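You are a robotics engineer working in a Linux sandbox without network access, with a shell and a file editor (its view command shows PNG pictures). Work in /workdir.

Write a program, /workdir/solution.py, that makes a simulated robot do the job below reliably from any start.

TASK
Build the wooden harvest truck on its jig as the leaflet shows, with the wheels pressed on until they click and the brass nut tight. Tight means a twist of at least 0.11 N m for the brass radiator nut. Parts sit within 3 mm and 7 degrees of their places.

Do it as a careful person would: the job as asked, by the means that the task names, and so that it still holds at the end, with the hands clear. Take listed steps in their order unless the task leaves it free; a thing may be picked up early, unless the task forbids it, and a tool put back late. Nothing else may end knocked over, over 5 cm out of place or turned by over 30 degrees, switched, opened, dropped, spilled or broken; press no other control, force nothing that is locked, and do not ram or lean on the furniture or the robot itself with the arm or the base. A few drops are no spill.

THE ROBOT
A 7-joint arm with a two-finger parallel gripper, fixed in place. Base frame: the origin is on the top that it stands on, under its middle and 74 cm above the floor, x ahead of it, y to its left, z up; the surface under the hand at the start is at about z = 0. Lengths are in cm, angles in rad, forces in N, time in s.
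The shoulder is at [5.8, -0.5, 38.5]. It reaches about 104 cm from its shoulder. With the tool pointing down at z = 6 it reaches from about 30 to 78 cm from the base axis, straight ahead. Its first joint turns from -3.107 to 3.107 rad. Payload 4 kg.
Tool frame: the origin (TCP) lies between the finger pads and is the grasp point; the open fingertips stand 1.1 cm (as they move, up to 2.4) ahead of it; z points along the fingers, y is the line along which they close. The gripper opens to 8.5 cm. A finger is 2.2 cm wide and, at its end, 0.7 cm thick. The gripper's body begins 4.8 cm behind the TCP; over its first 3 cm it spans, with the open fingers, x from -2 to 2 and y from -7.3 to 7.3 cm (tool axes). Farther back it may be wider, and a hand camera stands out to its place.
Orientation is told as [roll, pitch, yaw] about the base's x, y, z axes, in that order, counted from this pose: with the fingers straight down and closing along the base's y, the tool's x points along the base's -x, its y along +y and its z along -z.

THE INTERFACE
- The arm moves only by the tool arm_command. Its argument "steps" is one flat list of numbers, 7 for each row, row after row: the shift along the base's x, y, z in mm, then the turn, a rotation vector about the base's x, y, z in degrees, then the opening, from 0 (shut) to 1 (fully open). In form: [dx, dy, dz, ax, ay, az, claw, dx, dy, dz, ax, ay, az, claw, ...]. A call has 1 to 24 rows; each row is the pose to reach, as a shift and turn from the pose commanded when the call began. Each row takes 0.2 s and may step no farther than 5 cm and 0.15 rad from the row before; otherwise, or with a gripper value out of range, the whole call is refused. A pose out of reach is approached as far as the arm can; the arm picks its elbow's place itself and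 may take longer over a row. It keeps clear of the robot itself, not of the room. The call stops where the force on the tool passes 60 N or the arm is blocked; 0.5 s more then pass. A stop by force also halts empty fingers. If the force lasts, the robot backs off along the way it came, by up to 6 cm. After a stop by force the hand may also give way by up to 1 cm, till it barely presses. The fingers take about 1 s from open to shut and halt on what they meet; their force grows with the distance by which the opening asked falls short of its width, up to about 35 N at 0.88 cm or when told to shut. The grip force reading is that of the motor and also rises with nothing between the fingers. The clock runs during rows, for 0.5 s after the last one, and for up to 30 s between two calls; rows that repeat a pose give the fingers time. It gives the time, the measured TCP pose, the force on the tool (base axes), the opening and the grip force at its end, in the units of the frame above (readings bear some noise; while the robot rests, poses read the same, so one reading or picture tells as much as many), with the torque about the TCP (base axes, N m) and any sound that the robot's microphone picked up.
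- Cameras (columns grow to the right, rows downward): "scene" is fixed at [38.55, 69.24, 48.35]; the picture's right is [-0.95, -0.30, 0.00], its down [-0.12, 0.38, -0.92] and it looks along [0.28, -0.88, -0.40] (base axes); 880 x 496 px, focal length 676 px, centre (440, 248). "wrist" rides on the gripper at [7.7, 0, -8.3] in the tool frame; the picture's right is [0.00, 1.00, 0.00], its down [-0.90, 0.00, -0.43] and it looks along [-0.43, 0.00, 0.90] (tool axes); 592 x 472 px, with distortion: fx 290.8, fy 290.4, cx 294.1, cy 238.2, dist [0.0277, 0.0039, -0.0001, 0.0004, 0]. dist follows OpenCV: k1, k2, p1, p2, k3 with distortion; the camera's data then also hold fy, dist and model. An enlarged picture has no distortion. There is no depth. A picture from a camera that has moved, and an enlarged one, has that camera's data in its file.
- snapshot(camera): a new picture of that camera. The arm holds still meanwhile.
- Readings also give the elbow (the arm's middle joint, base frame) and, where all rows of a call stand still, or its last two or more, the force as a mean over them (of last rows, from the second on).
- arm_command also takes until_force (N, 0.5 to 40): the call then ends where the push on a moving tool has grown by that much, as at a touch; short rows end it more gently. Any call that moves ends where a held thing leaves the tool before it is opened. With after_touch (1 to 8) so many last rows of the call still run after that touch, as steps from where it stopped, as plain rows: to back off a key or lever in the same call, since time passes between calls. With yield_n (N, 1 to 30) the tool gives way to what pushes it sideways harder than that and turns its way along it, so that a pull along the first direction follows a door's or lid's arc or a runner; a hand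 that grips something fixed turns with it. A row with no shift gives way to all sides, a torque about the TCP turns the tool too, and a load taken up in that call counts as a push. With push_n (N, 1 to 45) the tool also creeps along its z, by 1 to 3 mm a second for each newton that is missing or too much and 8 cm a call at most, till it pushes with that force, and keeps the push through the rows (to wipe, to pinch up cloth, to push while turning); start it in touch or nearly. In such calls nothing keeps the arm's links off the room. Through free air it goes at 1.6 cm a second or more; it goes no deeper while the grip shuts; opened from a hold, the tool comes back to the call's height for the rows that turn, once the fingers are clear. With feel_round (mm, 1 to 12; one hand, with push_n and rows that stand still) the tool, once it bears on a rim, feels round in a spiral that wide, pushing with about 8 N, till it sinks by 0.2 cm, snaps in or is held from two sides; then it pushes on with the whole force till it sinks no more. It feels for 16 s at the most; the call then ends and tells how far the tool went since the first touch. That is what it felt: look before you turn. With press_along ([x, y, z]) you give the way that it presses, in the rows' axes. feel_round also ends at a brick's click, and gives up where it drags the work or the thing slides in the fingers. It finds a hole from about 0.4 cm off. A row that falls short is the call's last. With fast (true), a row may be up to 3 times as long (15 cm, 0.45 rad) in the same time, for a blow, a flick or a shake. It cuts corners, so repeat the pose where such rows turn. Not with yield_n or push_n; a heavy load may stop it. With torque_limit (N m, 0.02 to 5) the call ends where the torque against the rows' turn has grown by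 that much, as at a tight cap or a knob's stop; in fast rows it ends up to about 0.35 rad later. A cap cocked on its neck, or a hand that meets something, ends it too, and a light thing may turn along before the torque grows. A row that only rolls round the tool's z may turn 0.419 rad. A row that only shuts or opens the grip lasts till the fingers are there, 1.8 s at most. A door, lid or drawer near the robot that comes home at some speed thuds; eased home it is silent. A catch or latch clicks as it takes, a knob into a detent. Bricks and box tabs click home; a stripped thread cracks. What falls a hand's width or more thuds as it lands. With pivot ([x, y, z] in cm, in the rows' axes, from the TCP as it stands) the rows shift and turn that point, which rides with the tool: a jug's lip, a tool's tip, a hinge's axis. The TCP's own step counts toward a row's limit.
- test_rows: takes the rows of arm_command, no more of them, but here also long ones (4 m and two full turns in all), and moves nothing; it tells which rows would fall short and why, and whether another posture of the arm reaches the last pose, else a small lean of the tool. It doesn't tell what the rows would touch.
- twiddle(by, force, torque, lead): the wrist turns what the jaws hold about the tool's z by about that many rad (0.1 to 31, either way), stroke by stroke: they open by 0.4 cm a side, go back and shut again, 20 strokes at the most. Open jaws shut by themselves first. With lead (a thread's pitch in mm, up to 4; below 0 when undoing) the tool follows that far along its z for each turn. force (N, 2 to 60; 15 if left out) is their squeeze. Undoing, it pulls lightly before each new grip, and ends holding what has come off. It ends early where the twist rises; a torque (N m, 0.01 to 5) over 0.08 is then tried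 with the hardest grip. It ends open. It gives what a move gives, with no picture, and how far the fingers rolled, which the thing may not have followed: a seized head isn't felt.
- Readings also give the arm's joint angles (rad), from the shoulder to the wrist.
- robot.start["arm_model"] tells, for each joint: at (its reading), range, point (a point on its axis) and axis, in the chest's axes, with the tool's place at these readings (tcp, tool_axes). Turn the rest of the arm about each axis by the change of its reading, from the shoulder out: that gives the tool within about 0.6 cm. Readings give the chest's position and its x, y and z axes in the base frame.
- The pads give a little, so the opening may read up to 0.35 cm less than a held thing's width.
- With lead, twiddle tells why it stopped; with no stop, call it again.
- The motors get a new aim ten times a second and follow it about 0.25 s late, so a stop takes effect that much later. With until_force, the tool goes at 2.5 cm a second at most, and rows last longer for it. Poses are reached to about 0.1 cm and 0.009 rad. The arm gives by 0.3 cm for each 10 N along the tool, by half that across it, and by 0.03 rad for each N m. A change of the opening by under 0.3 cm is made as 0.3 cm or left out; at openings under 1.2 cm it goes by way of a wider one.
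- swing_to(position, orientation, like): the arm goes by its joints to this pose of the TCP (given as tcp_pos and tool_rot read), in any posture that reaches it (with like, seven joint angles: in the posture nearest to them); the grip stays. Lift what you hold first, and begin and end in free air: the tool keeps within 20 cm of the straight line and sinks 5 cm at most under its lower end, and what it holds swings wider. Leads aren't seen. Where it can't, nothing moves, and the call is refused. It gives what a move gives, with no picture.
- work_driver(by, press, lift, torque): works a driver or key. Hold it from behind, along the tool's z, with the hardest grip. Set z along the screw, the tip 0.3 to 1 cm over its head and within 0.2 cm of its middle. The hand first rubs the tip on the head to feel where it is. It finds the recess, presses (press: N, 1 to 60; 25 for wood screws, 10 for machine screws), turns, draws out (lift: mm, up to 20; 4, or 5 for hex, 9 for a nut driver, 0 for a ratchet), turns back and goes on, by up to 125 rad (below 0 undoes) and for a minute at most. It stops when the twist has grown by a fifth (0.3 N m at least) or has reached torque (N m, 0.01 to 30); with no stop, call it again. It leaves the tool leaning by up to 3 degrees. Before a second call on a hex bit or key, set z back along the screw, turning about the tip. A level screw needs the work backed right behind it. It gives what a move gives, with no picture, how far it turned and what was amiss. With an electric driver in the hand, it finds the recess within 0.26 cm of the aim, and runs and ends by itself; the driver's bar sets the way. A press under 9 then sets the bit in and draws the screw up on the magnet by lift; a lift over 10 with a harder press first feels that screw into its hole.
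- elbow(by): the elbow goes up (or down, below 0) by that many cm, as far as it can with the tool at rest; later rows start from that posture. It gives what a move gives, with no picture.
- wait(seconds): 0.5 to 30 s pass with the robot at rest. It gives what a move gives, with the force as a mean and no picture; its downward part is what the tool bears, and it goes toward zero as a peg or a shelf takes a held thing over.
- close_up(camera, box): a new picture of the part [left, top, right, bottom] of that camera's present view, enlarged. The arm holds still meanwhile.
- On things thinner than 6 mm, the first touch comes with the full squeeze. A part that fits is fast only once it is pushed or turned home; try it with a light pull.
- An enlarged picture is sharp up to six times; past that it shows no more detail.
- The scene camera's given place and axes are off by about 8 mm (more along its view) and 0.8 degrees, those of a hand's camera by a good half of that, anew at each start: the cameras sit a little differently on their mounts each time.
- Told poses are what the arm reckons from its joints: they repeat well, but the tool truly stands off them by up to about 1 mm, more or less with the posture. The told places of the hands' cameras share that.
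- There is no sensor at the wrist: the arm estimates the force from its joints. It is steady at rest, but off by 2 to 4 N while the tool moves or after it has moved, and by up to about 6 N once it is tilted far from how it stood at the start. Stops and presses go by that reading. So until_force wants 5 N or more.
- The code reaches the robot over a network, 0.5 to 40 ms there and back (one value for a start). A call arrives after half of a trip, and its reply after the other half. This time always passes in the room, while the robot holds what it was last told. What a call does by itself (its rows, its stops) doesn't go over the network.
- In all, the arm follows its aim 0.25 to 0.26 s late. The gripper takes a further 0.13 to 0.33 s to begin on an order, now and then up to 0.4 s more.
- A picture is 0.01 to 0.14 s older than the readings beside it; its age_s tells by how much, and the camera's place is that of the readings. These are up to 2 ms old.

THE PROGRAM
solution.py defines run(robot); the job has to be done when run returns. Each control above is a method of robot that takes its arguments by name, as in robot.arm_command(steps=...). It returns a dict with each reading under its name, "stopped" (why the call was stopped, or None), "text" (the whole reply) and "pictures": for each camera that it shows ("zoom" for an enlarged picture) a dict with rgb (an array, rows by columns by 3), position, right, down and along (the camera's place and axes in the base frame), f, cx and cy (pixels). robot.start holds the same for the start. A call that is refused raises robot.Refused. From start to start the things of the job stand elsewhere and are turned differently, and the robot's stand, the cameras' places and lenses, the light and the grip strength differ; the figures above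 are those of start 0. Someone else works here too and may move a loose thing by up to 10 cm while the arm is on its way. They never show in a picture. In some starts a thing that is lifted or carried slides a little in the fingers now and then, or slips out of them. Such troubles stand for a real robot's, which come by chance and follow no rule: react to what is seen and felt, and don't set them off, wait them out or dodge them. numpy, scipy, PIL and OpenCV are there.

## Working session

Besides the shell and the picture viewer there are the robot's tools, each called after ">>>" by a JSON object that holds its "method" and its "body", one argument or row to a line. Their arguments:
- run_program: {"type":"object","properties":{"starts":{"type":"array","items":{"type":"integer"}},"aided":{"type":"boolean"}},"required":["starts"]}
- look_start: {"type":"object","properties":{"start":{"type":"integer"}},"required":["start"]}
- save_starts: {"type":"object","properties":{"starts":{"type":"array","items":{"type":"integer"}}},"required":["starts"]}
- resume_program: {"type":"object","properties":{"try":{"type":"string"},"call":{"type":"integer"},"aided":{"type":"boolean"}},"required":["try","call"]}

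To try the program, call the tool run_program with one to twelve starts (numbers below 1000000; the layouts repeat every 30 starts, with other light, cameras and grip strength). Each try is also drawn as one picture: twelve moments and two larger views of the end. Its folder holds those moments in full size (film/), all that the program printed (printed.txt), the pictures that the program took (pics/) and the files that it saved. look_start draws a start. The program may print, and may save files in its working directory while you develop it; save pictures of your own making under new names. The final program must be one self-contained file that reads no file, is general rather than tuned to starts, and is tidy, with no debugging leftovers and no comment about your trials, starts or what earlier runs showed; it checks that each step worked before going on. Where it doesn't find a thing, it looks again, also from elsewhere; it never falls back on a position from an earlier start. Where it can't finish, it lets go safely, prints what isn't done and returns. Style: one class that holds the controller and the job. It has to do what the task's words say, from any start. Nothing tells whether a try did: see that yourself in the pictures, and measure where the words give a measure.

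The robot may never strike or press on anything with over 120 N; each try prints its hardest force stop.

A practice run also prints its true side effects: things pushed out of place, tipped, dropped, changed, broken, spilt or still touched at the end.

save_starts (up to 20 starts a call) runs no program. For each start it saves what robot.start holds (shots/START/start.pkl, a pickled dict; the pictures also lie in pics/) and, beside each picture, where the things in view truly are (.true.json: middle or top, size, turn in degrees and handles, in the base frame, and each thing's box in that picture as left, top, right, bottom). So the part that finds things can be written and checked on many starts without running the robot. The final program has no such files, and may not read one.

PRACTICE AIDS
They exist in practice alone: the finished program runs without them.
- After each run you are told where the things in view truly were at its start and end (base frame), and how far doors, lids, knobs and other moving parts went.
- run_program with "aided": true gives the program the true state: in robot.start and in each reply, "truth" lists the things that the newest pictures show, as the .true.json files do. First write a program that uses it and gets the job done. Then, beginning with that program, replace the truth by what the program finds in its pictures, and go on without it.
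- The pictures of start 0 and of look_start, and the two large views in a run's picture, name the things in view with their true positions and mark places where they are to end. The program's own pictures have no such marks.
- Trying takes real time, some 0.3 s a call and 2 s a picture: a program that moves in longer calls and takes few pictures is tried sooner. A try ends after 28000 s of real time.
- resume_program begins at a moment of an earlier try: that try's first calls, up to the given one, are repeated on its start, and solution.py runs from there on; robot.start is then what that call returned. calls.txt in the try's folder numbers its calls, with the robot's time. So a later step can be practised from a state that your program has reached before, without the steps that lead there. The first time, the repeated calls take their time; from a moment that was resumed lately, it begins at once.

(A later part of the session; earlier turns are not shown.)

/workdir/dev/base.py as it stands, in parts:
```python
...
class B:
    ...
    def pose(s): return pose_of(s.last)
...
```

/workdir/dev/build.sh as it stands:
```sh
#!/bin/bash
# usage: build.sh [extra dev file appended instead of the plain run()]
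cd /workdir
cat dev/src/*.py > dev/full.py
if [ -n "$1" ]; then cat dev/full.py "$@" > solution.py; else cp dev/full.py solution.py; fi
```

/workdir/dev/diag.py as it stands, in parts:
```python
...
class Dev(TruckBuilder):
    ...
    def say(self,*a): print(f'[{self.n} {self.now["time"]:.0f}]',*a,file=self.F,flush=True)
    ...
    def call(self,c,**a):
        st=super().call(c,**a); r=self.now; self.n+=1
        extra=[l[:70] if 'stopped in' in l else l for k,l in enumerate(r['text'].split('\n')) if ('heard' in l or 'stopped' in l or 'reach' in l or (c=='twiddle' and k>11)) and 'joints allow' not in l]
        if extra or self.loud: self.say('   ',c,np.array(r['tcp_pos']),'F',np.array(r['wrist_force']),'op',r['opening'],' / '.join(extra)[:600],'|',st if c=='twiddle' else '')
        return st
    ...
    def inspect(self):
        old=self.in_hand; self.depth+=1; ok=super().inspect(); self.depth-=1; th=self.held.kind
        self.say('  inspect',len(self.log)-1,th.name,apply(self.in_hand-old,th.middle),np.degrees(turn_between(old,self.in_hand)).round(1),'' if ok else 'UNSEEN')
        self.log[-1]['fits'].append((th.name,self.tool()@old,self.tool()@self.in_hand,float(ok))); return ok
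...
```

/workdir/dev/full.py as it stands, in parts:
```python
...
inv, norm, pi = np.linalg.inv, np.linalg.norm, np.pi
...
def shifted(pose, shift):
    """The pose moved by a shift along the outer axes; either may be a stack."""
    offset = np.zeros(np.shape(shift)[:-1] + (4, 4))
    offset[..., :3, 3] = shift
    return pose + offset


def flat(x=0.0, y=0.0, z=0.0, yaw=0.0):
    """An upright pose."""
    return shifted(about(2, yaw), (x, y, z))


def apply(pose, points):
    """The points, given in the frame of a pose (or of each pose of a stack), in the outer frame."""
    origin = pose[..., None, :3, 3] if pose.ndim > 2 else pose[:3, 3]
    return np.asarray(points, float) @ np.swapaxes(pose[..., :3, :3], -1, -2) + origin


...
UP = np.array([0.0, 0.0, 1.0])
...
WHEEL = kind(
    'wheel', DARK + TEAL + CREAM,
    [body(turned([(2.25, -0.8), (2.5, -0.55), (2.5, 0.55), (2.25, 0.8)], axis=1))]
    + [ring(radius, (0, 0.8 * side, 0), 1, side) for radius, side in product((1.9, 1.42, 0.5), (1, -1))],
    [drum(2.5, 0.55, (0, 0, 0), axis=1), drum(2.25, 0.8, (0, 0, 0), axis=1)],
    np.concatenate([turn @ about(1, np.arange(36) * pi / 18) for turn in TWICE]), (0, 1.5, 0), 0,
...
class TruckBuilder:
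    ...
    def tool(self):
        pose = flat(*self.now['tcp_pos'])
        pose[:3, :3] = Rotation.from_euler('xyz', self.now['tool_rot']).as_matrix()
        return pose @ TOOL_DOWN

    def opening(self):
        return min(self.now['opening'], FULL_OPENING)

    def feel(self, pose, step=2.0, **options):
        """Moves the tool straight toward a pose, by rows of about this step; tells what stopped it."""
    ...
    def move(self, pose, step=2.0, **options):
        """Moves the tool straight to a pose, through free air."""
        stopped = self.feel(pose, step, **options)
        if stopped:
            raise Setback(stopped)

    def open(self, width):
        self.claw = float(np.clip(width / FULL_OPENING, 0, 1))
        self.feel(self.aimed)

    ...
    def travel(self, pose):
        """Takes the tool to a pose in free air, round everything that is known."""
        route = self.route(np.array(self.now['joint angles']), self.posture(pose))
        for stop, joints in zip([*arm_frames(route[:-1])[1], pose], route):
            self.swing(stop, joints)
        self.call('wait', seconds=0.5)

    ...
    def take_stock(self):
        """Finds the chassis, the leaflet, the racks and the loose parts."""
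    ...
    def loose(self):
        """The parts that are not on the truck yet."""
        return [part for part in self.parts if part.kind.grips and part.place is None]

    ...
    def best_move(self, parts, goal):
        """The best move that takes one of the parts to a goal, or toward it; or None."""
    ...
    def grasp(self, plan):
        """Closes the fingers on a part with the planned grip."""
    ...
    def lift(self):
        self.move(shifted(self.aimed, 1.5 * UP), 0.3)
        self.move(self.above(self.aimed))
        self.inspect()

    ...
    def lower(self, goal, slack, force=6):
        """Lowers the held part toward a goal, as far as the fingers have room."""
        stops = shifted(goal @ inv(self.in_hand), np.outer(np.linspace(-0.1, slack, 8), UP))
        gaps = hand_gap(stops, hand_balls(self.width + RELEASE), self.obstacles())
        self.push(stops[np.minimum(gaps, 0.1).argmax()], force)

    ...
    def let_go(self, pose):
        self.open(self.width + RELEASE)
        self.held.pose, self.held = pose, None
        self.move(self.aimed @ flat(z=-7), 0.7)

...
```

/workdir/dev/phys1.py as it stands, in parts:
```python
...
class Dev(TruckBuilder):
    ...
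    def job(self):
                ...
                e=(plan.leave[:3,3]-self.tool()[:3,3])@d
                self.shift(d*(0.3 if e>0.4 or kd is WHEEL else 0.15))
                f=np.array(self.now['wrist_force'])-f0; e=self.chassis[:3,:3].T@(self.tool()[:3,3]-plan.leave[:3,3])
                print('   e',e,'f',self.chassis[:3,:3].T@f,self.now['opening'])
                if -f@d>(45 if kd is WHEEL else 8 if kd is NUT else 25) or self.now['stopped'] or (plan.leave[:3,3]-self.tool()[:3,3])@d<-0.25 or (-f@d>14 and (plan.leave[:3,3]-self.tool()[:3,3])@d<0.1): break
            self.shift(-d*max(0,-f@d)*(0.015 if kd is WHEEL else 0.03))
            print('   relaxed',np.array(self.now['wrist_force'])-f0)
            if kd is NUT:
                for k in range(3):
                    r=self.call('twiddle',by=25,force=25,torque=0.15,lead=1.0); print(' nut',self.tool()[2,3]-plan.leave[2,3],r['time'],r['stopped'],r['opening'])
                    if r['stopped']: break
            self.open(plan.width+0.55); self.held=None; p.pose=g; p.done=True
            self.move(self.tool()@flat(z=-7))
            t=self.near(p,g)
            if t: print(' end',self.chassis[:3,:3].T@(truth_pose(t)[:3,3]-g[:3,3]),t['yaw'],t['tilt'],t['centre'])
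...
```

```bash
cd /workdir; cat > dev/slip_probe.py <<'E'

# dev: how does a wheel behave after it has slipped out?  carries wheels to and fro and films the fall
def run(robot):
    d=Dev(robot); d.take_stock(); C=inv(d.chassis); events=0
    def wheels(r): return [t for t in r.get('truth',[]) if t['name'].endswith('truck wheel')]
    for n in range(26):
        ws=[p for p in d.loose() if p.kind is WHEEL and not p.lost]
        if not ws: break
        goal=d.chassis@flat(6.9,4.1,-0.7)
        plan=d.best_move(ws[:1],goal) or d.best_move(ws,goal)
        if not plan: break
        part=plan.part; t0=None
        try:
            d.grasp(plan); home=d.aimed; t0=d.now['time']; d.lift(); up=d.aimed
            far=shifted(up,d.chassis[:3,:3]@(0,0,0)+(apply(d.chassis,(0,9,0))-up[:3,3])*[1,1,0]+2*UP)
            d.travel(far); d.travel(up); d.inspect(); slid=apply(d.in_hand-inv(home)@part.pose,WHEEL.middle)
            d.move(shifted(part.pose@inv(d.in_hand),0.5*UP),1.0); d.lower(part.pose,0.1); d.let_go(part.pose)
            d.say('CARRY',n,'ok slid',slid)
        except Setback as e:
            d.say('EVENT',n,str(e)[:60],'after %.1f s'%(d.now['time']-(t0 or 0)),'tool',apply(C,d.now['tcp_pos']),'axis',(C@d.tool()@d.in_hand)[:3,1])
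            first=None
            for k in range(14):
                r=robot.snapshot(camera='scene'); W=wheels(r)
                others=[p.pose[:3,3] for p in d.parts if p.kind is WHEEL and p is not part]
                W=[w for w in W if all(norm(np.array(w['centre'])-o)>1 for o in others)]
                d.say('   FALL %.2f'%r['time'],[(apply(C,w['centre']).round(1).tolist(),w['tilt'],w['yaw']) for w in W][:1])
                time.sleep(0.1 if k<6 else 0.6)
            if W: part.pose=flat(*W[0]['centre'])
            part.lost=True; d.held=None; d.call('wait',seconds=0.5); d.aimed=d.tool(); d.feel(shifted(d.aimed,4*UP)); events+=1
            if events>2: break
E
dev/build.sh dev/diag.py dev/slip_probe.py
```

```text
(no output)
```

>>> {"method": "run_program", "body": {
  "starts": [4,5],
  "aided": true
}}

```text
start 4: the program crashed; ended at 141 s after 78 calls; force stops 0; side effects: none; picture: runs/028_start4/film.png
truly, at the start (base frame, cm): teal truck hood middle [83.0, -26.1, 1.7], turned 11.0 degrees; teal truck cab middle [91.4, -6.2, 3.3], turned 167.0 degrees; slatted truck side middle [31.5, -13.0, 2.7], turned -171.0 degrees; slatted truck side middle [32.1, -16.7, 2.7], turned -171.0 degrees; cream truck tailgate middle [30.9, -9.2, 2.6], turned -81.0 degrees; silver truck grille middle [30.3, -5.5, 2.9], turned -81.0 degrees; little hay bale middle [51.4, -25.3, 0.8], turned -65.0 degrees; orange wooden pumpkin middle [19.8, -11.4, 2.0], turned 46.0 degrees; white wooden pumpkin middle [7.1, -17.5, 2.0], turned -62.0 degrees; wooden truck wheel middle [75.9, 4.3, 3.3], turned -169.0 degrees; wooden truck wheel middle [76.6, 0.4, 3.3], turned -169.0 degrees; wooden truck wheel middle [77.4, -3.6, 3.3], turned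 -169.0 degrees; wooden truck wheel middle [78.1, -7.5, 3.3], turned -169.0 degrees; brass radiator nut middle [85.1, 3.0, 0.9], turned 146.0 degrees; wooden truck chassis middle [53.1, -12.0, 5.6], turned 180.0 degrees; wheel holder middle [77.1, -1.6, 0.7], turned -169.0 degrees
truly, at the end (base frame, cm): 
Traceback (most recent call last):
  File "solution.py", line 1614, in run
    d.travel(far); d.travel(up); d.inspect(); slid=apply(d.in_hand-inv(home)@part.pose,WHEEL.middle)
                   ~~~~~~~~^^^^
  File "solution.py", line 615, in travel
    self.swing(stop, joints)
    ~~~~~~~~~~^^^^^^^^^^^^^^
  File "solution.py", line 631, in swing
    raise Setback(stopped)
<run_path>.Setback: the held thing left the tool; the commanded pose is now the measured one

During handling of the above exception, another exception occurred:

Traceback (most recent call last):
  File "solution.py", line 1624, in run
    d.say('   FALL %.2f'%r['time'],[(apply(C,w['centre']).round(1).tolist(),w['tilt'],w['yaw']) for w in W][:1])
                         ~^^^^^^^^
KeyError: 'time'

start 5: the program crashed; ended at 151 s after 81 calls; force stops 0; side effects: none; picture: runs/028_start5/film.png
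truly, at the start (base frame, cm): teal truck hood middle [60.8, -29.2, 1.7], turned -7.0 degrees; teal truck cab middle [74.3, -31.2, 3.3], turned 140.0 degrees; slatted truck side middle [40.9, 10.9, 2.7], turned 142.0 degrees; slatted truck side middle [38.5, 7.9, 2.7], turned 142.0 degrees; cream truck tailgate middle [43.2, 13.9, 2.6], turned -128.0 degrees; silver truck grille middle [45.5, 16.9, 2.9], turned -128.0 degrees; little hay bale middle [58.8, 8.9, 0.8], turned -82.0 degrees; orange wooden pumpkin middle [35.5, -8.7, 2.0], turned 41.0 degrees; white wooden pumpkin middle [32.3, 4.4, 2.0], turned 167.0 degrees; wooden truck wheel middle [83.6, -12.6, 3.3], turned 138.0 degrees; wooden truck wheel middle [80.9, -15.5, 3.3], turned 138.0 degrees; wooden truck wheel middle [78.3, -18.5, 3.3], turned 138.0 degrees; wooden truck wheel middle [75.6, -21.5, 3.3], turned 138.0 degrees; brass radiator nut middle [48.5, -10.9, 0.9], turned 115.0 degrees; truck leaflet middle [34.5, -32.0, 13.3], turned 131.0 degrees; wooden truck chassis middle [57.3, -10.7, 5.6], turned 135.0 degrees
truly, at the end (base frame, cm): teal truck hood middle [60.8, -29.2, 1.7], turned -7.0 degrees; teal truck cab middle [74.3, -31.2, 3.3], turned 140.0 degrees; slatted truck side middle [40.9, 10.9, 2.7], turned 142.0 degrees; slatted truck side middle [38.5, 7.9, 2.7], turned 142.0 degrees; cream truck tailgate middle [43.2, 13.9, 2.6], turned -128.0 degrees; silver truck grille middle [45.5, 16.9, 2.9], turned -128.0 degrees; little hay bale middle [58.8, 8.9, 0.8], turned -82.0 degrees; orange wooden pumpkin middle [35.5, -8.7, 2.0], turned 41.0 degrees; white wooden pumpkin middle [32.3, 4.4, 2.0], turned 167.0 degrees; wooden truck wheel middle [83.6, -12.6, 3.3], turned 138.0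 degrees; wooden truck wheel middle [80.9, -15.5, 3.3], turned 138.0 degrees; wooden truck wheel middle [78.3, -18.5, 3.3], turned 138.0 degrees; wooden truck wheel middle [43.2, -26.0, 2.1], turned 147.0 degrees; brass radiator nut middle [48.5, -10.9, 0.9], turned 115.0 degrees; wooden truck chassis middle [57.3, -10.7, 5.6], turned 135.0 degrees; truck leaflet middle [34.5, -32.0, 13.3], turned 131.0 degrees
Traceback (most recent call last):
  File "solution.py", line 1614, in run
    d.travel(far); d.travel(up); d.inspect(); slid=apply(d.in_hand-inv(home)@part.pose,WHEEL.middle)
    ~~~~~~~~^^^^^
  File "solution.py", line 615, in travel
    self.swing(stop, joints)
    ~~~~~~~~~~^^^^^^^^^^^^^^
  File "solution.py", line 631, in swing
    raise Setback(stopped)
<run_path>.Setback: the held thing left the tool; the commanded pose is now the measured one

During handling of the above exception, another exception occurred:

Traceback (most recent call last):
  File "solution.py", line 1624, in run
    d.say('   FALL %.2f'%r['time'],[(apply(C,w['centre']).round(1).tolist(),w['tilt'],w['yaw']) for w in W][:1])
                         ~^^^^^^^^
KeyError: 'time'
```

```bash
cd /workdir; for r in 028_start4 028_start5; do echo == $r; grep "CARRY\|EVENT\|FALL" runs/$r/diag.txt | awk '/CARRY/{if ($0 ~ /0\.[2-9]|1\.[0-9]/) print; else n++; next} {print} END{print n" quiet carries"}' | sed 's/^\[[0-9 ]*\]//' | cut -c1-150; done
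```

```text
== 028_start4
 EVENT 1 the held thing left the tool; the commanded pose is now the  after 10.5 s tool [-17.5    3.66   4.52] axis [ 0.2  -0.98  0.  ]
1 quiet carries
== 028_start5
 EVENT 1 the held thing left the tool; the commanded pose is now the  after 8.2 s tool [0.04 8.96 6.85] axis [ 0.05 -1.   -0.  ]
1 quiet carries
```

```bash
cd /workdir; sed -i "s/d.say('   FALL %.2f'%r\['time'\]/d.say('   FALL %d'%k/" dev/slip_probe.py; sed -i 's/for k in range(14)/for k in range(10)/' dev/slip_probe.py; dev/build.sh dev/diag.py dev/slip_probe.py
```

```text
(no output)
```

>>> {"method": "run_program", "body": {
  "starts": [4,5],
  "aided": true
}}

```text
start 4: the program ran to its end; ended at 662 s after 455 calls; force stops 0; side effects: none; picture: runs/029_start4/film.png
truly, at the start (base frame, cm): teal truck hood middle [83.0, -26.1, 1.7], turned 11.0 degrees; teal truck cab middle [91.4, -6.2, 3.3], turned 167.0 degrees; slatted truck side middle [31.5, -13.0, 2.7], turned -171.0 degrees; slatted truck side middle [32.1, -16.7, 2.7], turned -171.0 degrees; cream truck tailgate middle [30.9, -9.2, 2.6], turned -81.0 degrees; silver truck grille middle [30.3, -5.5, 2.9], turned -81.0 degrees; little hay bale middle [51.4, -25.3, 0.8], turned -65.0 degrees; orange wooden pumpkin middle [19.8, -11.4, 2.0], turned 46.0 degrees; white wooden pumpkin middle [7.1, -17.5, 2.0], turned -62.0 degrees; wooden truck wheel middle [75.9, 4.3, 3.3], turned -169.0 degrees; wooden truck wheel middle [76.6, 0.4, 3.3], turned -169.0 degrees; wooden truck wheel middle [77.4, -3.6, 3.3], turned -169.0 degrees; wooden truck wheel middle [78.1, -7.5, 3.3], turned -169.0 degrees; brass radiator nut middle [85.1, 3.0, 0.9], turned 146.0 degrees; wooden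 truck chassis middle [53.1, -12.0, 5.6], turned 180.0 degrees; wheel holder middle [77.1, -1.6, 0.7], turned -169.0 degrees
truly, at the end (base frame, cm): teal truck hood middle [83.0, -26.1, 1.7], turned 11.0 degrees; teal truck cab middle [91.4, -6.2, 3.3], turned 167.0 degrees; slatted truck side middle [31.5, -13.0, 2.7], turned -171.0 degrees; slatted truck side middle [32.1, -16.7, 2.7], turned -171.0 degrees; cream truck tailgate middle [30.9, -9.2, 2.6], turned -81.0 degrees; silver truck grille middle [30.3, -5.5, 2.9], turned -81.0 degrees; little hay bale middle [51.4, -25.3, 0.8], turned -65.0 degrees; orange wooden pumpkin middle [19.8, -11.4, 2.0], turned 46.0 degrees; white wooden pumpkin middle [7.1, -17.5, 2.0], turned -62.0 degrees; wooden truck wheel middle [76.3, 4.5, 3.3], turned -167.0 degrees; wooden truck wheel middle [73.9, -11.0, 1.7], turned -135.0 degrees; wooden truck wheel middle [73.1, -15.0, 0.8], turned 135.0 degrees; wooden truck wheel middle [60.6, -24.3, 0.8], turned -179.0 degrees; brass radiator nut middle [85.1, 3.0, 0.9], turned 146.0 degrees; wheel holder middle [77.6, -1.4, 0.7], turned -167.0 degrees; wooden truck chassis middle [53.1, -12.0, 5.6], turned 180.0 degrees

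start 5: the program ran to its end; ended at 764 s after 520 calls; force stops 0; side effects: ht wheel on the floor; picture: runs/029_start5/film.png
truly, at the start (base frame, cm): teal truck hood middle [60.8, -29.2, 1.7], turned -7.0 degrees; teal truck cab middle [74.3, -31.2, 3.3], turned 140.0 degrees; slatted truck side middle [40.9, 10.9, 2.7], turned 142.0 degrees; slatted truck side middle [38.5, 7.9, 2.7], turned 142.0 degrees; cream truck tailgate middle [43.2, 13.9, 2.6], turned -128.0 degrees; silver truck grille middle [45.5, 16.9, 2.9], turned -128.0 degrees; little hay bale middle [58.8, 8.9, 0.8], turned -82.0 degrees; orange wooden pumpkin middle [35.5, -8.7, 2.0], turned 41.0 degrees; white wooden pumpkin middle [32.3, 4.4, 2.0], turned 167.0 degrees; wooden truck wheel middle [83.6, -12.6, 3.3], turned 138.0 degrees; wooden truck wheel middle [80.9, -15.5, 3.3], turned 138.0 degrees; wooden truck wheel middle [78.3, -18.5, 3.3], turned 138.0 degrees; wooden truck wheel middle [75.6, -21.5, 3.3], turned 138.0 degrees; brass radiator nut middle [48.5, -10.9, 0.9], turned 115.0 degrees; truck leaflet middle [34.5, -32.0, 13.3], turned 131.0 degrees; wooden truck chassis middle [57.3, -10.7, 5.6], turned 135.0 degrees
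truly, at the end (base frame, cm): teal truck hood middle [60.8, -29.2, 1.7], turned -7.0 degrees; teal truck cab middle [74.3, -31.2, 3.3], turned 140.0 degrees; cream truck tailgate middle [43.2, 13.9, 2.6], turned -128.0 degrees; silver truck grille middle [45.5, 16.9, 2.9], turned -128.0 degrees; little hay bale middle [58.8, 8.9, 0.8], turned -82.0 degrees; orange wooden pumpkin middle [35.5, -8.7, 2.0], turned 41.0 degrees; wooden truck wheel middle [82.6, -13.7, 2.1], turned 138.0 degrees; wooden truck wheel middle [79.4, -17.1, 2.7], turned 146.0 degrees; wooden truck wheel middle [42.8, -25.4, 2.0], turned 143.0 degrees; brass radiator nut middle [48.5, -10.9, 0.9], turned 115.0 degrees; wheel holder middle [79.5, -17.0, 0.7], turned 137.0 degrees; wooden truck chassis middle [57.3, -10.7, 5.6], turned 135.0 degrees
```

```bash
cd /workdir; for r in 029_start4 029_start5; do echo == $r; grep "CARRY\|EVENT\|FALL" runs/$r/diag.txt | awk '/CARRY/{if ($0 ~ /0\.[2-9]|1\.[0-9]/) print; else n++; next} {print} END{print n" quiet carries"}' | sed 's/^\[[0-9 ]*\]//' | cut -c1-150; done
```

```text
== 029_start4
 EVENT 2 the held thing left the tool; the commanded pose is now the  after 6.0 s tool [-4.66  8.58  5.59] axis [ 0.2  -0.98 -0.  ]
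    FALL 0 [([-7.4, 12.3, -3.4], 0, -179.0)]
    FALL 1 [([-7.4, 12.3, -3.4], 0, -179.0)]
    FALL 2 [([-7.4, 12.3, -3.4], 0, -179.0)]
    FALL 3 [([-7.4, 12.3, -3.4], 0, -179.0)]
    FALL 4 [([-7.4, 12.3, -3.4], 0, -179.0)]
    FALL 5 [([-7.4, 12.3, -3.4], 0, -179.0)]
    FALL 6 [([-7.4, 12.3, -3.4], 0, -179.0)]
    FALL 7 [([-7.4, 12.3, -3.4], 0, -179.0)]
    FALL 8 [([-7.4, 12.3, -3.4], 0, -179.0)]
    FALL 9 [([-7.4, 12.3, -3.4], 0, -179.0)]
 CARRY 7 ok slid [ 0.01 -0.07  0.57]
 CARRY 10 ok slid [ 0.06 -0.07  0.94]
 CARRY 14 ok slid [ 0.03 -0.07  0.36]
 CARRY 16 ok slid [ 0.04 -0.07  0.63]
 EVENT 18 the held thing left the tool; the commanded pose is now the  after 4.7 s tool [-19.31  -0.04   5.21] axis [ 0.23 -0.97 -0.01]
    FALL 0 [([-20.6, 2.6, -3.3], 2, 160.0)]
    FALL 1 [([-20.0, 2.5, -3.3], 1, 140.0)]
    FALL 2 [([-20.0, 2.5, -3.4], 0, 138.0)]
    FALL 3 [([-20.0, 2.5, -3.4], 0, 138.0)]
    FALL 4 [([-20.0, 2.5, -3.4], 0, 138.0)]
    FALL 5 [([-20.0, 2.5, -3.4], 0, 138.0)]
    FALL 6 [([-20.0, 2.5, -3.4], 0, 138.0)]
    FALL 7 [([-20.0, 2.5, -3.4], 0, 138.0)]
    FALL 8 [([-20.0, 2.5, -3.4], 0, 138.0)]
    FALL 9 [([-20.0, 2.5, -3.4], 0, 138.0)]
 EVENT 19 the held thing left the tool; the commanded pose is now the  after 4.2 s tool [-22.52  -8.88   4.96] axis [ 0.23 -0.97 -0.01]
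    FALL 0 [([-21.1, -0.6, -2.3], 147, -137.0)]
    FALL 1 [([-20.6, -0.9, -2.5], 155, -135.0)]
    FALL 2 [([-20.7, -0.9, -2.5], 156, -135.0)]
    FALL 3 [([-20.7, -1.0, -2.5], 155, -135.0)]
    FALL 4 [([-20.7, -1.0, -2.5], 155, -135.0)]
    FALL 5 [([-20.7, -1.0, -2.5], 155, -135.0)]
    FALL 6 [([-20.7, -1.0, -2.5], 155, -135.0)]
    FALL 7 [([-20.7, -1.0, -2.5], 155, -135.0)]
    FALL 8 [([-20.7, -1.0, -2.5], 155, -135.0)]
    FALL 9 [([-20.7, -1.0, -2.5], 155, -135.0)]
13 quiet carries
== 029_start5
 EVENT 8 the held thing left the tool; the commanded pose is now the  after 7.7 s tool [-0.02  9.    6.78] axis [ 0.04 -1.   -0.01]
    FALL 0 [([-0.1, 20.7, -2.2], 144, 143.0)]
    FALL 1 [([-0.1, 20.7, -2.2], 144, 143.0)]
    FALL 2 [([-0.1, 20.7, -2.2], 144, 143.0)]
    FALL 3 [([-0.1, 20.7, -2.2], 144, 143.0)]
    FALL 4 [([-0.1, 20.7, -2.2], 144, 143.0)]
    FALL 5 [([-0.1, 20.7, -2.2], 144, 143.0)]
    FALL 6 [([-0.1, 20.7, -2.2], 144, 143.0)]
    FALL 7 [([-0.1, 20.7, -2.2], 144, 143.0)]
    FALL 8 [([-0.1, 20.7, -2.2], 144, 143.0)]
    FALL 9 [([-0.1, 20.7, -2.2], 144, 143.0)]
 EVENT 20 the wheel is not where it was after 749.3 s tool [-20.27  -7.93   6.53] axis [ 0.04 -1.    0.07]
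    FALL 0 [([-5.7, -16.9, -77.4], 180, -156.0)]
    FALL 1 [([-5.7, -16.9, -77.4], 180, -156.0)]
    FALL 2 [([-5.7, -16.9, -77.4], 180, -156.0)]
    FALL 3 [([-5.7, -16.9, -77.4], 180, -156.0)]
    FALL 4 [([-5.7, -16.9, -77.4], 180, -156.0)]
    FALL 5 [([-5.7, -16.9, -77.4], 180, -156.0)]
    FALL 6 [([-5.7, -16.9, -77.4], 180, -156.0)]
    FALL 7 [([-5.7, -16.9, -77.4], 180, -156.0)]
    FALL 8 [([-5.7, -16.9, -77.4], 180, -156.0)]
    FALL 9 [([-5.7, -16.9, -77.4], 180, -156.0)]
 EVENT 21 the wheel is not where it was after 758.4 s tool [-20.21 -11.56   6.4 ] axis [ 0.05 -0.98  0.21]
    FALL 0 [([-20.0, -15.7, -2.1], 180, 138.0)]
    FALL 1 [([-20.0, -15.7, -2.1], 180, 138.0)]
    FALL 2 [([-20.0, -15.7, -2.1], 180, 138.0)]
    FALL 3 [([-20.0, -15.7, -2.1], 180, 138.0)]
    FALL 4 [([-20.0, -15.7, -2.1], 180, 138.0)]
    FALL 5 [([-20.0, -15.7, -2.1], 180, 138.0)]
    FALL 6 [([-20.0, -15.7, -2.1], 180, 138.0)]
    FALL 7 [([-20.0, -15.7, -2.1], 180, 138.0)]
    FALL 8 [([-20.0, -15.7, -2.1], 180, 138.0)]
    FALL 9 [([-20.0, -15.7, -2.1], 180, 138.0)]
19 quiet carries
```

```bash
cd /workdir
python3 - <<'E'
s=open('dev/slip_probe.py').read()
s=s.replace("d.grasp(plan); home","d.grasp(plan); o=d.opening(); g=d.now['grip_force']; d.open(o-0.15); d.say('GRIP',o,g,d.opening(),d.now['grip_force']); home")
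s=s.replace("for k in range(10)","for k in range(3)").replace("time.sleep(0.1 if k<6 else 0.6)","time.sleep(0.3 if k<1 else 2)")
s=s.replace("range(26)","range(30)")
open('dev/slip_probe.py','w').write(s)
E
dev/build.sh dev/diag.py dev/slip_probe.py
```

```text
(no output)
```

>>> {"method": "run_program", "body": {
  "starts": [4,5],
  "aided": true
}}

```text
start 4: the program ran to its end; ended at 811 s after 534 calls; force stops 0; side effects: none; picture: runs/030_start4/film.png
truly, at the start (base frame, cm): teal truck hood middle [83.0, -26.1, 1.7], turned 11.0 degrees; teal truck cab middle [91.4, -6.2, 3.3], turned 167.0 degrees; slatted truck side middle [31.5, -13.0, 2.7], turned -171.0 degrees; slatted truck side middle [32.1, -16.7, 2.7], turned -171.0 degrees; cream truck tailgate middle [30.9, -9.2, 2.6], turned -81.0 degrees; silver truck grille middle [30.3, -5.5, 2.9], turned -81.0 degrees; little hay bale middle [51.4, -25.3, 0.8], turned -65.0 degrees; orange wooden pumpkin middle [19.8, -11.4, 2.0], turned 46.0 degrees; white wooden pumpkin middle [7.1, -17.5, 2.0], turned -62.0 degrees; wooden truck wheel middle [75.9, 4.3, 3.3], turned -169.0 degrees; wooden truck wheel middle [76.6, 0.4, 3.3], turned -169.0 degrees; wooden truck wheel middle [77.4, -3.6, 3.3], turned -169.0 degrees; wooden truck wheel middle [78.1, -7.5, 3.3], turned -169.0 degrees; brass radiator nut middle [85.1, 3.0, 0.9], turned 146.0 degrees; wooden truck chassis middle [53.1, -12.0, 5.6], turned 180.0 degrees; wheel holder middle [77.1, -1.6, 0.7], turned -169.0 degrees
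truly, at the end (base frame, cm): teal truck hood middle [83.0, -26.1, 1.7], turned 11.0 degrees; teal truck cab middle [91.4, -6.2, 3.3], turned 167.0 degrees; slatted truck side middle [31.5, -13.0, 2.7], turned -171.0 degrees; slatted truck side middle [32.1, -16.7, 2.7], turned -171.0 degrees; cream truck tailgate middle [30.9, -9.2, 2.6], turned -81.0 degrees; silver truck grille middle [30.3, -5.5, 2.9], turned -81.0 degrees; little hay bale middle [51.4, -25.3, 0.8], turned -64.0 degrees; orange wooden pumpkin middle [19.8, -11.4, 2.0], turned 46.0 degrees; white wooden pumpkin middle [7.1, -17.5, 2.0], turned -62.0 degrees; wooden truck wheel middle [75.6, 7.2, 1.8], turned -168.0 degrees; wooden truck wheel middle [76.6, 2.1, 2.1], turned -157.0 degrees; wooden truck wheel middle [78.0, -3.3, 2.1], turned 170.0 degrees; wooden truck wheel middle [54.6, -21.7, 2.5], turned -169.0 degrees; brass radiator nut middle [85.1, 3.0, 0.9], turned 146.0 degrees; wheel holder middle [77.3, -1.6, 0.7], turned -169.0 degrees; wooden truck chassis middle [53.1, -12.0, 5.6], turned 180.0 degrees

start 5: the program ran to its end; ended at 1159 s after 735 calls; force stops 0; side effects: none; picture: runs/030_start5/film.png
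truly, at the start (base frame, cm): teal truck hood middle [60.8, -29.2, 1.7], turned -7.0 degrees; teal truck cab middle [74.3, -31.2, 3.3], turned 140.0 degrees; slatted truck side middle [40.9, 10.9, 2.7], turned 142.0 degrees; slatted truck side middle [38.5, 7.9, 2.7], turned 142.0 degrees; cream truck tailgate middle [43.2, 13.9, 2.6], turned -128.0 degrees; silver truck grille middle [45.5, 16.9, 2.9], turned -128.0 degrees; little hay bale middle [58.8, 8.9, 0.8], turned -82.0 degrees; orange wooden pumpkin middle [35.5, -8.7, 2.0], turned 41.0 degrees; white wooden pumpkin middle [32.3, 4.4, 2.0], turned 167.0 degrees; wooden truck wheel middle [83.6, -12.6, 3.3], turned 138.0 degrees; wooden truck wheel middle [80.9, -15.5, 3.3], turned 138.0 degrees; wooden truck wheel middle [78.3, -18.5, 3.3], turned 138.0 degrees; wooden truck wheel middle [75.6, -21.5, 3.3], turned 138.0 degrees; brass radiator nut middle [48.5, -10.9, 0.9], turned 115.0 degrees; truck leaflet middle [34.5, -32.0, 13.3], turned 131.0 degrees; wooden truck chassis middle [57.3, -10.7, 5.6], turned 135.0 degrees
truly, at the end (base frame, cm): teal truck hood middle [60.8, -29.2, 1.7], turned -7.0 degrees; teal truck cab middle [74.3, -31.2, 3.3], turned 140.0 degrees; slatted truck side middle [40.9, 10.9, 2.7], turned 142.0 degrees; slatted truck side middle [38.5, 7.9, 2.7], turned 142.0 degrees; cream truck tailgate middle [43.2, 13.9, 2.6], turned -128.0 degrees; silver truck grille middle [45.5, 16.9, 2.9], turned -128.0 degrees; little hay bale middle [58.8, 8.9, 0.8], turned -82.0 degrees; white wooden pumpkin middle [32.3, 4.4, 2.0], turned 167.0 degrees; wooden truck wheel middle [83.8, -12.5, 3.3], turned 138.0 degrees; wooden truck wheel middle [81.3, -15.6, 3.3], turned 138.0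 degrees; wooden truck wheel middle [78.5, -18.5, 3.3], turned 138.0 degrees; wooden truck wheel middle [75.9, -21.4, 3.3], turned 138.0 degrees; wheel holder middle [79.8, -17.0, 0.7], turned 138.0 degrees; wooden truck chassis middle [57.3, -10.7, 5.6], turned 135.0 degrees; truck leaflet middle [34.5, -32.0, 13.3], turned 131.0 degrees
```

```bash
cd /workdir; for r in 030_start4 030_start5; do echo == $r; grep -m2 GRIP runs/$r/diag.txt; grep "CARRY\|EVENT\|FALL" runs/$r/diag.txt | awk '/CARRY/{if ($0 ~ /0\.[2-9]|1\.[0-9]/) print; else n++; next} {print} END{print n" quiet carries"}' | sed 's/^\[[0-9 ]*\]//' | cut -c1-150; done
```

```text
== 030_start4
[52 102] GRIP 4.98 36.3 4.98 3.5
[73 134] GRIP 4.98 36.1 4.98 1.5
 EVENT 11 the held thing left the tool; the commanded pose is now the  after 6.4 s tool [-3.57  8.76  5.63] axis [ 0.2  -0.98 -0.  ]
    FALL 0 [([-1.3, 9.7, -1.7], 90, -169.0)]
    FALL 1 [([-1.4, 9.7, -1.7], 90, -169.0)]
    FALL 2 [([-1.4, 9.7, -1.7], 90, -169.0)]
 EVENT 18 the arm falls short after 15.5 s tool [-24.4   -8.91   0.9 ] axis [ 0.2  -0.98 -0.  ]
    FALL 0 [([-24.4, -8.6, -0.9], 90, -168.0)]
    FALL 1 [([-24.4, -8.6, -0.9], 90, -168.0)]
    FALL 2 [([-24.5, -8.6, -0.9], 90, -168.0)]
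 EVENT 23 the wheel is not where it was after 804.6 s tool [-23.65 -12.79   6.46] axis [ 0.19 -0.97 -0.13]
    FALL 0 [([-22.3, -19.3, -2.4], 152, -168.0)]
    FALL 1 [([-22.3, -19.3, -2.4], 152, -168.0)]
    FALL 2 [([-22.3, -19.3, -2.4], 152, -168.0)]
21 quiet carries
== 030_start5
[54 113] GRIP 4.97 35.1 4.97 3.5
[77 146] GRIP 4.97 35.5 4.97 3.0
30 quiet carries
```

```bash
cd /workdir; ls; wc -l dev/src/*.py; cat dev/build.sh; cat dev/ed.py
```

```text
dev
pics
runs
shots
solution.py
start0
  246 dev/src/10_head.py
  215 dev/src/20_parts.py
  179 dev/src/30_arm.py
  123 dev/src/40_vision.py
  191 dev/src/45_find.py
  109 dev/src/47_survey.py
  177 dev/src/50_plan.py
  270 dev/src/60_job.py
 1510 total
#!/bin/bash
# usage: build.sh [extra dev file appended instead of the plain run()]
cd /workdir
cat dev/src/*.py > dev/full.py
if [ -n "$1" ]; then cat dev/full.py "$@" > solution.py; else cp dev/full.py solution.py; fi
def sub(f,a,b,n=1):
    import glob
    f=glob.glob(f'/workdir/dev/src/{f}*')[0] if not f.endswith('.py') else f
    s=open(f).read(); assert s.count(a)>=1,(f,a); open(f,'w').write(s.replace(a,b) if n==0 else s.replace(a,b,n))
def cut(f,a,z,b):
    """replace from the start of a up to (not including) z"""
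    import glob
    f=glob.glob(f'/workdir/dev/src/{f}*')[0]
    s=open(f).read(); i=s.index(a); j=len(s) if z is None else s.index(z,i+1); open(f,'w').write(s[:i]+b+s[j:])
```

```bash
cd /workdir; cat dev/src/60_job.py
```

```text
    # Handling parts.

    def close_look(self, thing, pose):
        return self.look(apply(pose, thing.middle), 3 + 1.2 * thing.size.max())

    def lean(self):
        """The angle about the tool's y from its z to the way down."""
        return np.arctan2(*-self.tool()[2, [0, 2]])

    def grasp(self, plan):
        """Closes the fingers on a part with the planned grip."""
        part, thing = plan.part, plan.part.kind
        grip = inv(part.pose) @ plan.take
        self.open(plan.width + SPARE)
        self.travel(plan.take @ flat(z=-7))
        for back in (2.5, 0):
            guesses = [shifted(part.pose, (x, y, 0)) for x, y in product((0, -0.4, 0.4) if back else (0,), repeat=2)]
            pose, quality = self.refit([self.close_look(thing, part.pose)], thing, guesses, ON_TABLE, solids=self.cover(part))
            if quality < 0.55:
                part.lost = True
                raise Setback(f'the {thing.name} is not where it was')
            part.pose = pose
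            self.move(pose @ grip @ flat(z=-back), 0.4 + back, until_force=8)
        self.open(0)
        if abs(self.opening() - plan.width) > 0.4 or self.opening() < 0.15:
            self.open(plan.width + SPARE)
            part.lost = True
            raise Setback(f'the {thing.name} was not gripped')
        self.held, self.width, self.leant = part, max(plan.width, self.opening()), self.lean()
        self.gripped = self.in_hand = shifted(inv(grip), (inv(self.tool()) @ part.pose - inv(grip))[:3, 3] * [1, 0, 1])

    def lift(self):
        self.move(shifted(self.aimed, 1.5 * UP), 0.3)
        self.move(self.above(self.aimed))
        self.inspect()

    def inspect(self):
        """Measures how the held part sits in the fingers, in which it may have slid down or turned."""
        thing, tool, lean = self.held.kind, self.tool(), self.lean()
        views, solids = [self.close_look(thing, tool @ self.in_hand)], self.cover(self.held)
        before, pads = tool @ self.gripped, flat(z=fingertip(self.opening()) - 0.7)
        pose, best = self.fit(views, thing, before, GRIPPED, 0.25, tool, solids)
        best += 0.07 - 0.8 * max(np.abs(apply(pose - before, thing.skin)).max() - 0.1, 0)
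        moves = [(down, 0) for down in (0.3, 0.6, 0.9, 1.2, -0.3)] + list(product((0, 0.5), (-0.06, 0.06, -0.2, 0.2)))
        for angle, (down, turn) in product(np.linspace(lean, self.leant, 1 + int(abs(lean - self.leant) / 0.2)), moves):
            if best < 0.95:
                axes = tool @ pads @ about(1, angle)
                slid, score = self.fit(views, thing, axes @ flat(z=down) @ about(1, turn) @ inv(axes) @ before, SLID, 0.25, axes, solids)
                score -= norm(turn_between(before, slid))
                if score > max(best, 0.5):
                    pose, best, self.gripped = slid, score, inv(tool) @ slid
        if best > 0.5:
            self.in_hand, self.leant = inv(tool) @ pose, lean
        return best > 0.5

    def truck_in(self, view):
        """The pose of the chassis as the camera has it in this view."""
        fitted = [part for part in self.parts if part.place is not None]
        truck = assembly(CHASSIS, [(part.kind, part.place) for part in fitted])
        held = placed(self.tool() @ self.in_hand, grown(self.held.kind.solids, 0.1)) if self.held else []
        pose, quality = self.fit([view], truck, self.chassis, NEARLY, 0.25, self.chassis, held)
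        if quality < 0.45:
            raise Setback('the truck is not where it was')
        shift = inv(self.chassis) @ pose
        self.chassis = self.chassis @ flat(*shift[:2, 3] / 2, 0, heading(shift) / 2)
        for part in fitted:
            part.pose = self.chassis @ part.place
        return pose

    def line_up(self, place, offset):
        """Brings the held part to an offset from its place; gives that place as the camera has it."""
        for _ in range(5):
            if not self.inspect():
                break
            goal = self.truck_in(self.look()) @ place
            hover = shifted(goal @ inv(self.in_hand), offset)
            miss = np.abs(apply((hover - self.aimed) @ self.in_hand, self.held.kind.skin)).max()
            self.move(hover, 1.0, until_force=8)
            if miss < 0.3:
                return goal
        raise Setback('the part in the hand could not be lined up')

    def push(self, pose, force=6):
        """Takes the tool slowly to a pose, or as far as it gets with this force."""
        way = (pose - self.aimed)[:3, 3]
        for left in np.arange(norm(way) // 2.4, -1, -1):
            if self.feel(shifted(pose, -2.4 * left * way / norm(way)), 0.1, until_force=force):
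                break

    def lower(self, goal, slack, force=6):
        """Lowers the held part toward a goal, as far as the fingers have room."""
        stops = shifted(goal @ inv(self.in_hand), np.outer(np.linspace(-0.1, slack, 8), UP))
        gaps = hand_gap(stops, hand_balls(self.width + RELEASE), self.obstacles())
        self.push(stops[np.minimum(gaps, 0.1).argmax()], force)

    def press_wheel(self, goal):
        """Slides the held wheel onto its axle and presses on, by small steps, just till it clicks."""
        home, at_rest = goal @ inv(self.in_hand), np.array(self.now['wrist_force'])
        way = -goal[:3, :3] @ WHEEL.entry / norm(WHEEL.entry)
        for depth in np.arange(max((self.aimed - home)[:3, 3] @ way, -0.2), 0.45, 0.06):
            stopped = self.feel(shifted(home, depth * way), 0.1, until_force=8)
            self.held.fast = 'snap' in self.now['text']
            if self.held.fast or stopped or (at_rest - self.now['wrist_force']) @ way > 11:
                break
        return self.held.fast

    def screw_nut(self, goal):
        """Sets the held nut on its thread and turns it until it is tight."""
        height = (self.tool() @ self.in_hand - goal)[2, 3]
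        self.feel(shifted(goal @ inv(self.in_hand), min(THREAD - 0.3, height - 0.1) * UP), 0.04, until_force=6)
        if (self.tool() @ self.in_hand - goal)[2, 3] > THREAD + 0.15:
            return False
        for _ in range(5):
            stopped = self.call('twiddle', by=30, force=15, torque=0.16, lead=1.0)
            self.aimed, self.claw = self.tool(), self.opening() / FULL_OPENING
            self.held.fast = 'torque asked for' in str(stopped)
            if stopped:
                break
            self.feel(shifted(self.aimed, ((goal - self.aimed)[2, 3] + fingertip(self.width) + 0.5) * UP))
        return True

    def set_on_pins(self, goal):
        """Lowers the held part onto its pins, feeling for them if it misses; tells whether it is on them."""
        self.lower(goal, self.held.kind.slack, 12 if self.engaged(self.held, goal) else 6)
        self.inspect()
        if not self.engaged(self.held, goal):
            self.call('arm_command', steps=[0] * 21, push_n=7, feel_round=4, press_along=[0, 0, -1])
            self.aimed = self.tool()
            self.inspect()
        return self.engaged(self.held, goal)

    def insert(self, goal):
        """Carries the held part to its place on the truck, seats it, lets go and checks it."""
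        part, thing, place = self.held, self.held.kind, inv(self.chassis) @ goal
        offset = goal[:3, :3] @ thing.entry * (1 + 0.35 / norm(thing.entry))
        seat = self.press_wheel if thing is WHEEL else self.screw_nut if thing is NUT else self.set_on_pins
        if self.engaged(part, goal):
            seat(goal)
        else:
            self.travel(self.above(shifted(goal @ inv(self.in_hand), offset)))
            for _ in range(4):
                seen = self.line_up(place, offset)
                if seat(seen):
                    break
                self.move(shifted(seen @ inv(self.in_hand), offset), 0.3)
            else:
                raise Setback(f'the {thing.name} does not go in')
        self.let_go(goal)
        view = self.look()
        seen = self.truck_in(view) @ place
        guesses = [shifted(seen, height * UP) for height in np.arange(0, thing.slack + 0.3, 0.3)]
        pose, quality = self.refit([view], thing, guesses, SEATED, reach=0.25, solids=self.cover(part))
        part.pose, part.lost = self.chassis @ place, quality < 0.45 or not self.is_home(part, pose, seen)

    def is_home(self, part, pose, goal):
        """Whether a part at a pose is done with."""
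        return np.abs(self.misses(part.kind, pose, goal)).max() < 0.25 and (part.fast or part.kind.slack > 0)

    def put_down(self, goal):
        """Sets the held part on the table."""
        self.travel(self.above(goal @ inv(self.in_hand)))
        self.inspect()
        self.move(shifted(goal @ inv(self.in_hand), 0.8 * UP), 1.0, until_force=8)
        self.lower(goal, TABLE_SLACK)
        self.let_go(goal)

    def drag(self, plan):
        """Presses the shut fingertips on a part and draws it along the table."""
        self.open(0)
        self.travel(plan.take @ flat(z=-5))
        self.move(shifted(plan.take, 1.2 * UP), 1.0, until_force=8)
        plan.part.pose, plan.part.lost = shifted(plan.part.pose, plan.by), True
        self.push(shifted(plan.take, -0.3 * UP))
        self.feel(shifted(self.aimed, plan.by), 0.3, push_n=7, press_along=[0, 0, -1])
        self.move(self.aimed @ flat(z=-5), 1.0)

    def let_go(self, pose):
        self.open(self.width + RELEASE)
        self.held.pose, self.held = pose, None
        self.move(self.aimed @ flat(z=-7), 0.7)

    # The job.

    def recover(self, plan):
        """Gets back into free air after a setback, and takes note of a part that has left the hand or a move that has failed."""
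        self.call('wait', seconds=1)
        part = self.held
        if part and (abs(self.opening() - self.width) > 0.45 or self.opening() < 0.15):
            part.pose, part.lost, self.held = self.tool() @ self.in_hand, True, None
        elif plan:
            self.failed.append(plan.goal @ inv(self.in_hand) if part else plan.take)
            if part and plan.fitting and self.engaged(part, plan.goal):
                part.lost = True
                self.let_go(self.tool() @ self.in_hand)
        if not self.held and self.room(np.array([self.now['joint angles']]))[0] < 2:
            self.feel(self.aimed @ flat(z=-4), 1.0, until_force=10)
        self.feel(self.above(self.aimed), 1.0, until_force=10)

    def carry_out(self, plan, goal):
        """Takes up the part of a plan or, if it is in the hand, brings it to the plan's end."""
        if plan.goal is None:
            self.drag(plan)
        elif plan.part is not self.held:
            self.grasp(plan)
            if not (plan.fitting and self.engaged(plan.part, goal)):
                self.lift()
        elif plan.fitting:
            self.gripped, self.in_hand = (pose @ inv(plan.goal) @ goal for pose in (self.gripped, self.in_hand))
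            plan.goal = goal
            self.insert(goal)
        else:
            self.put_down(plan.goal)

    def install(self, thing, place):
        """Gets a part of a kind to its place on the truck."""
        self.failed, reviewed = [], 0
        for _ in range(40):
            goal, plan = self.chassis @ place, None
            try:
                if not self.held and len(self.failed) >= reviewed + 2:
                    reviewed = len(self.failed)
                    self.review()
                for part in self.loose():
                    if part.lost and not self.held:
                        self.search(part)
                    if part.kind is thing and part is not self.held and not part.lost and self.is_home(part, part.pose, goal):
                        part.place = place
                        return
                if self.held or not any(part.lost for part in self.loose()):
                    plan = self.next_move(thing, goal)
                    if plan:
                        self.carry_out(plan, goal)
                    elif self.failed:
                        self.failed, reviewed = [], 0
                    else:
                        break
            except Setback as setback:
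                print(f'{thing.name}: {str(setback).splitlines()[0]}')
                with suppress(Setback):
                    self.recover(plan)
        raise Impasse(f'the {thing.name} could not be fitted')

    def retire(self):
        """Sets down what is in the hand and takes the hand clear."""
        with suppress(Setback):
            plan = self.held and self.put_aside(self.held)
            if plan:
                self.put_down(plan.goal)
        with suppress(Setback):
            if self.held:
                self.push(shifted(self.aimed, -self.aimed[2, 3] * UP))
                self.let_go(self.tool() @ self.in_hand)
            self.feel(shifted(self.aimed, 10 * UP), until_force=10)

    def build(self):
        """Does the steps of the leaflet in their order, or tells which are left."""
        steps = list(STEPS)
        try:
            self.take_stock()
            while steps:
                self.install(*steps[0])
                del steps[0]
            print('The truck is built.')
        except (Setback, Impasse) as reason:
            print(f'Stopped: {reason}. Not fitted:', ', '.join(thing.name for thing, _ in steps))
        self.retire()


def run(robot):
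    TruckBuilder(robot).build()
```

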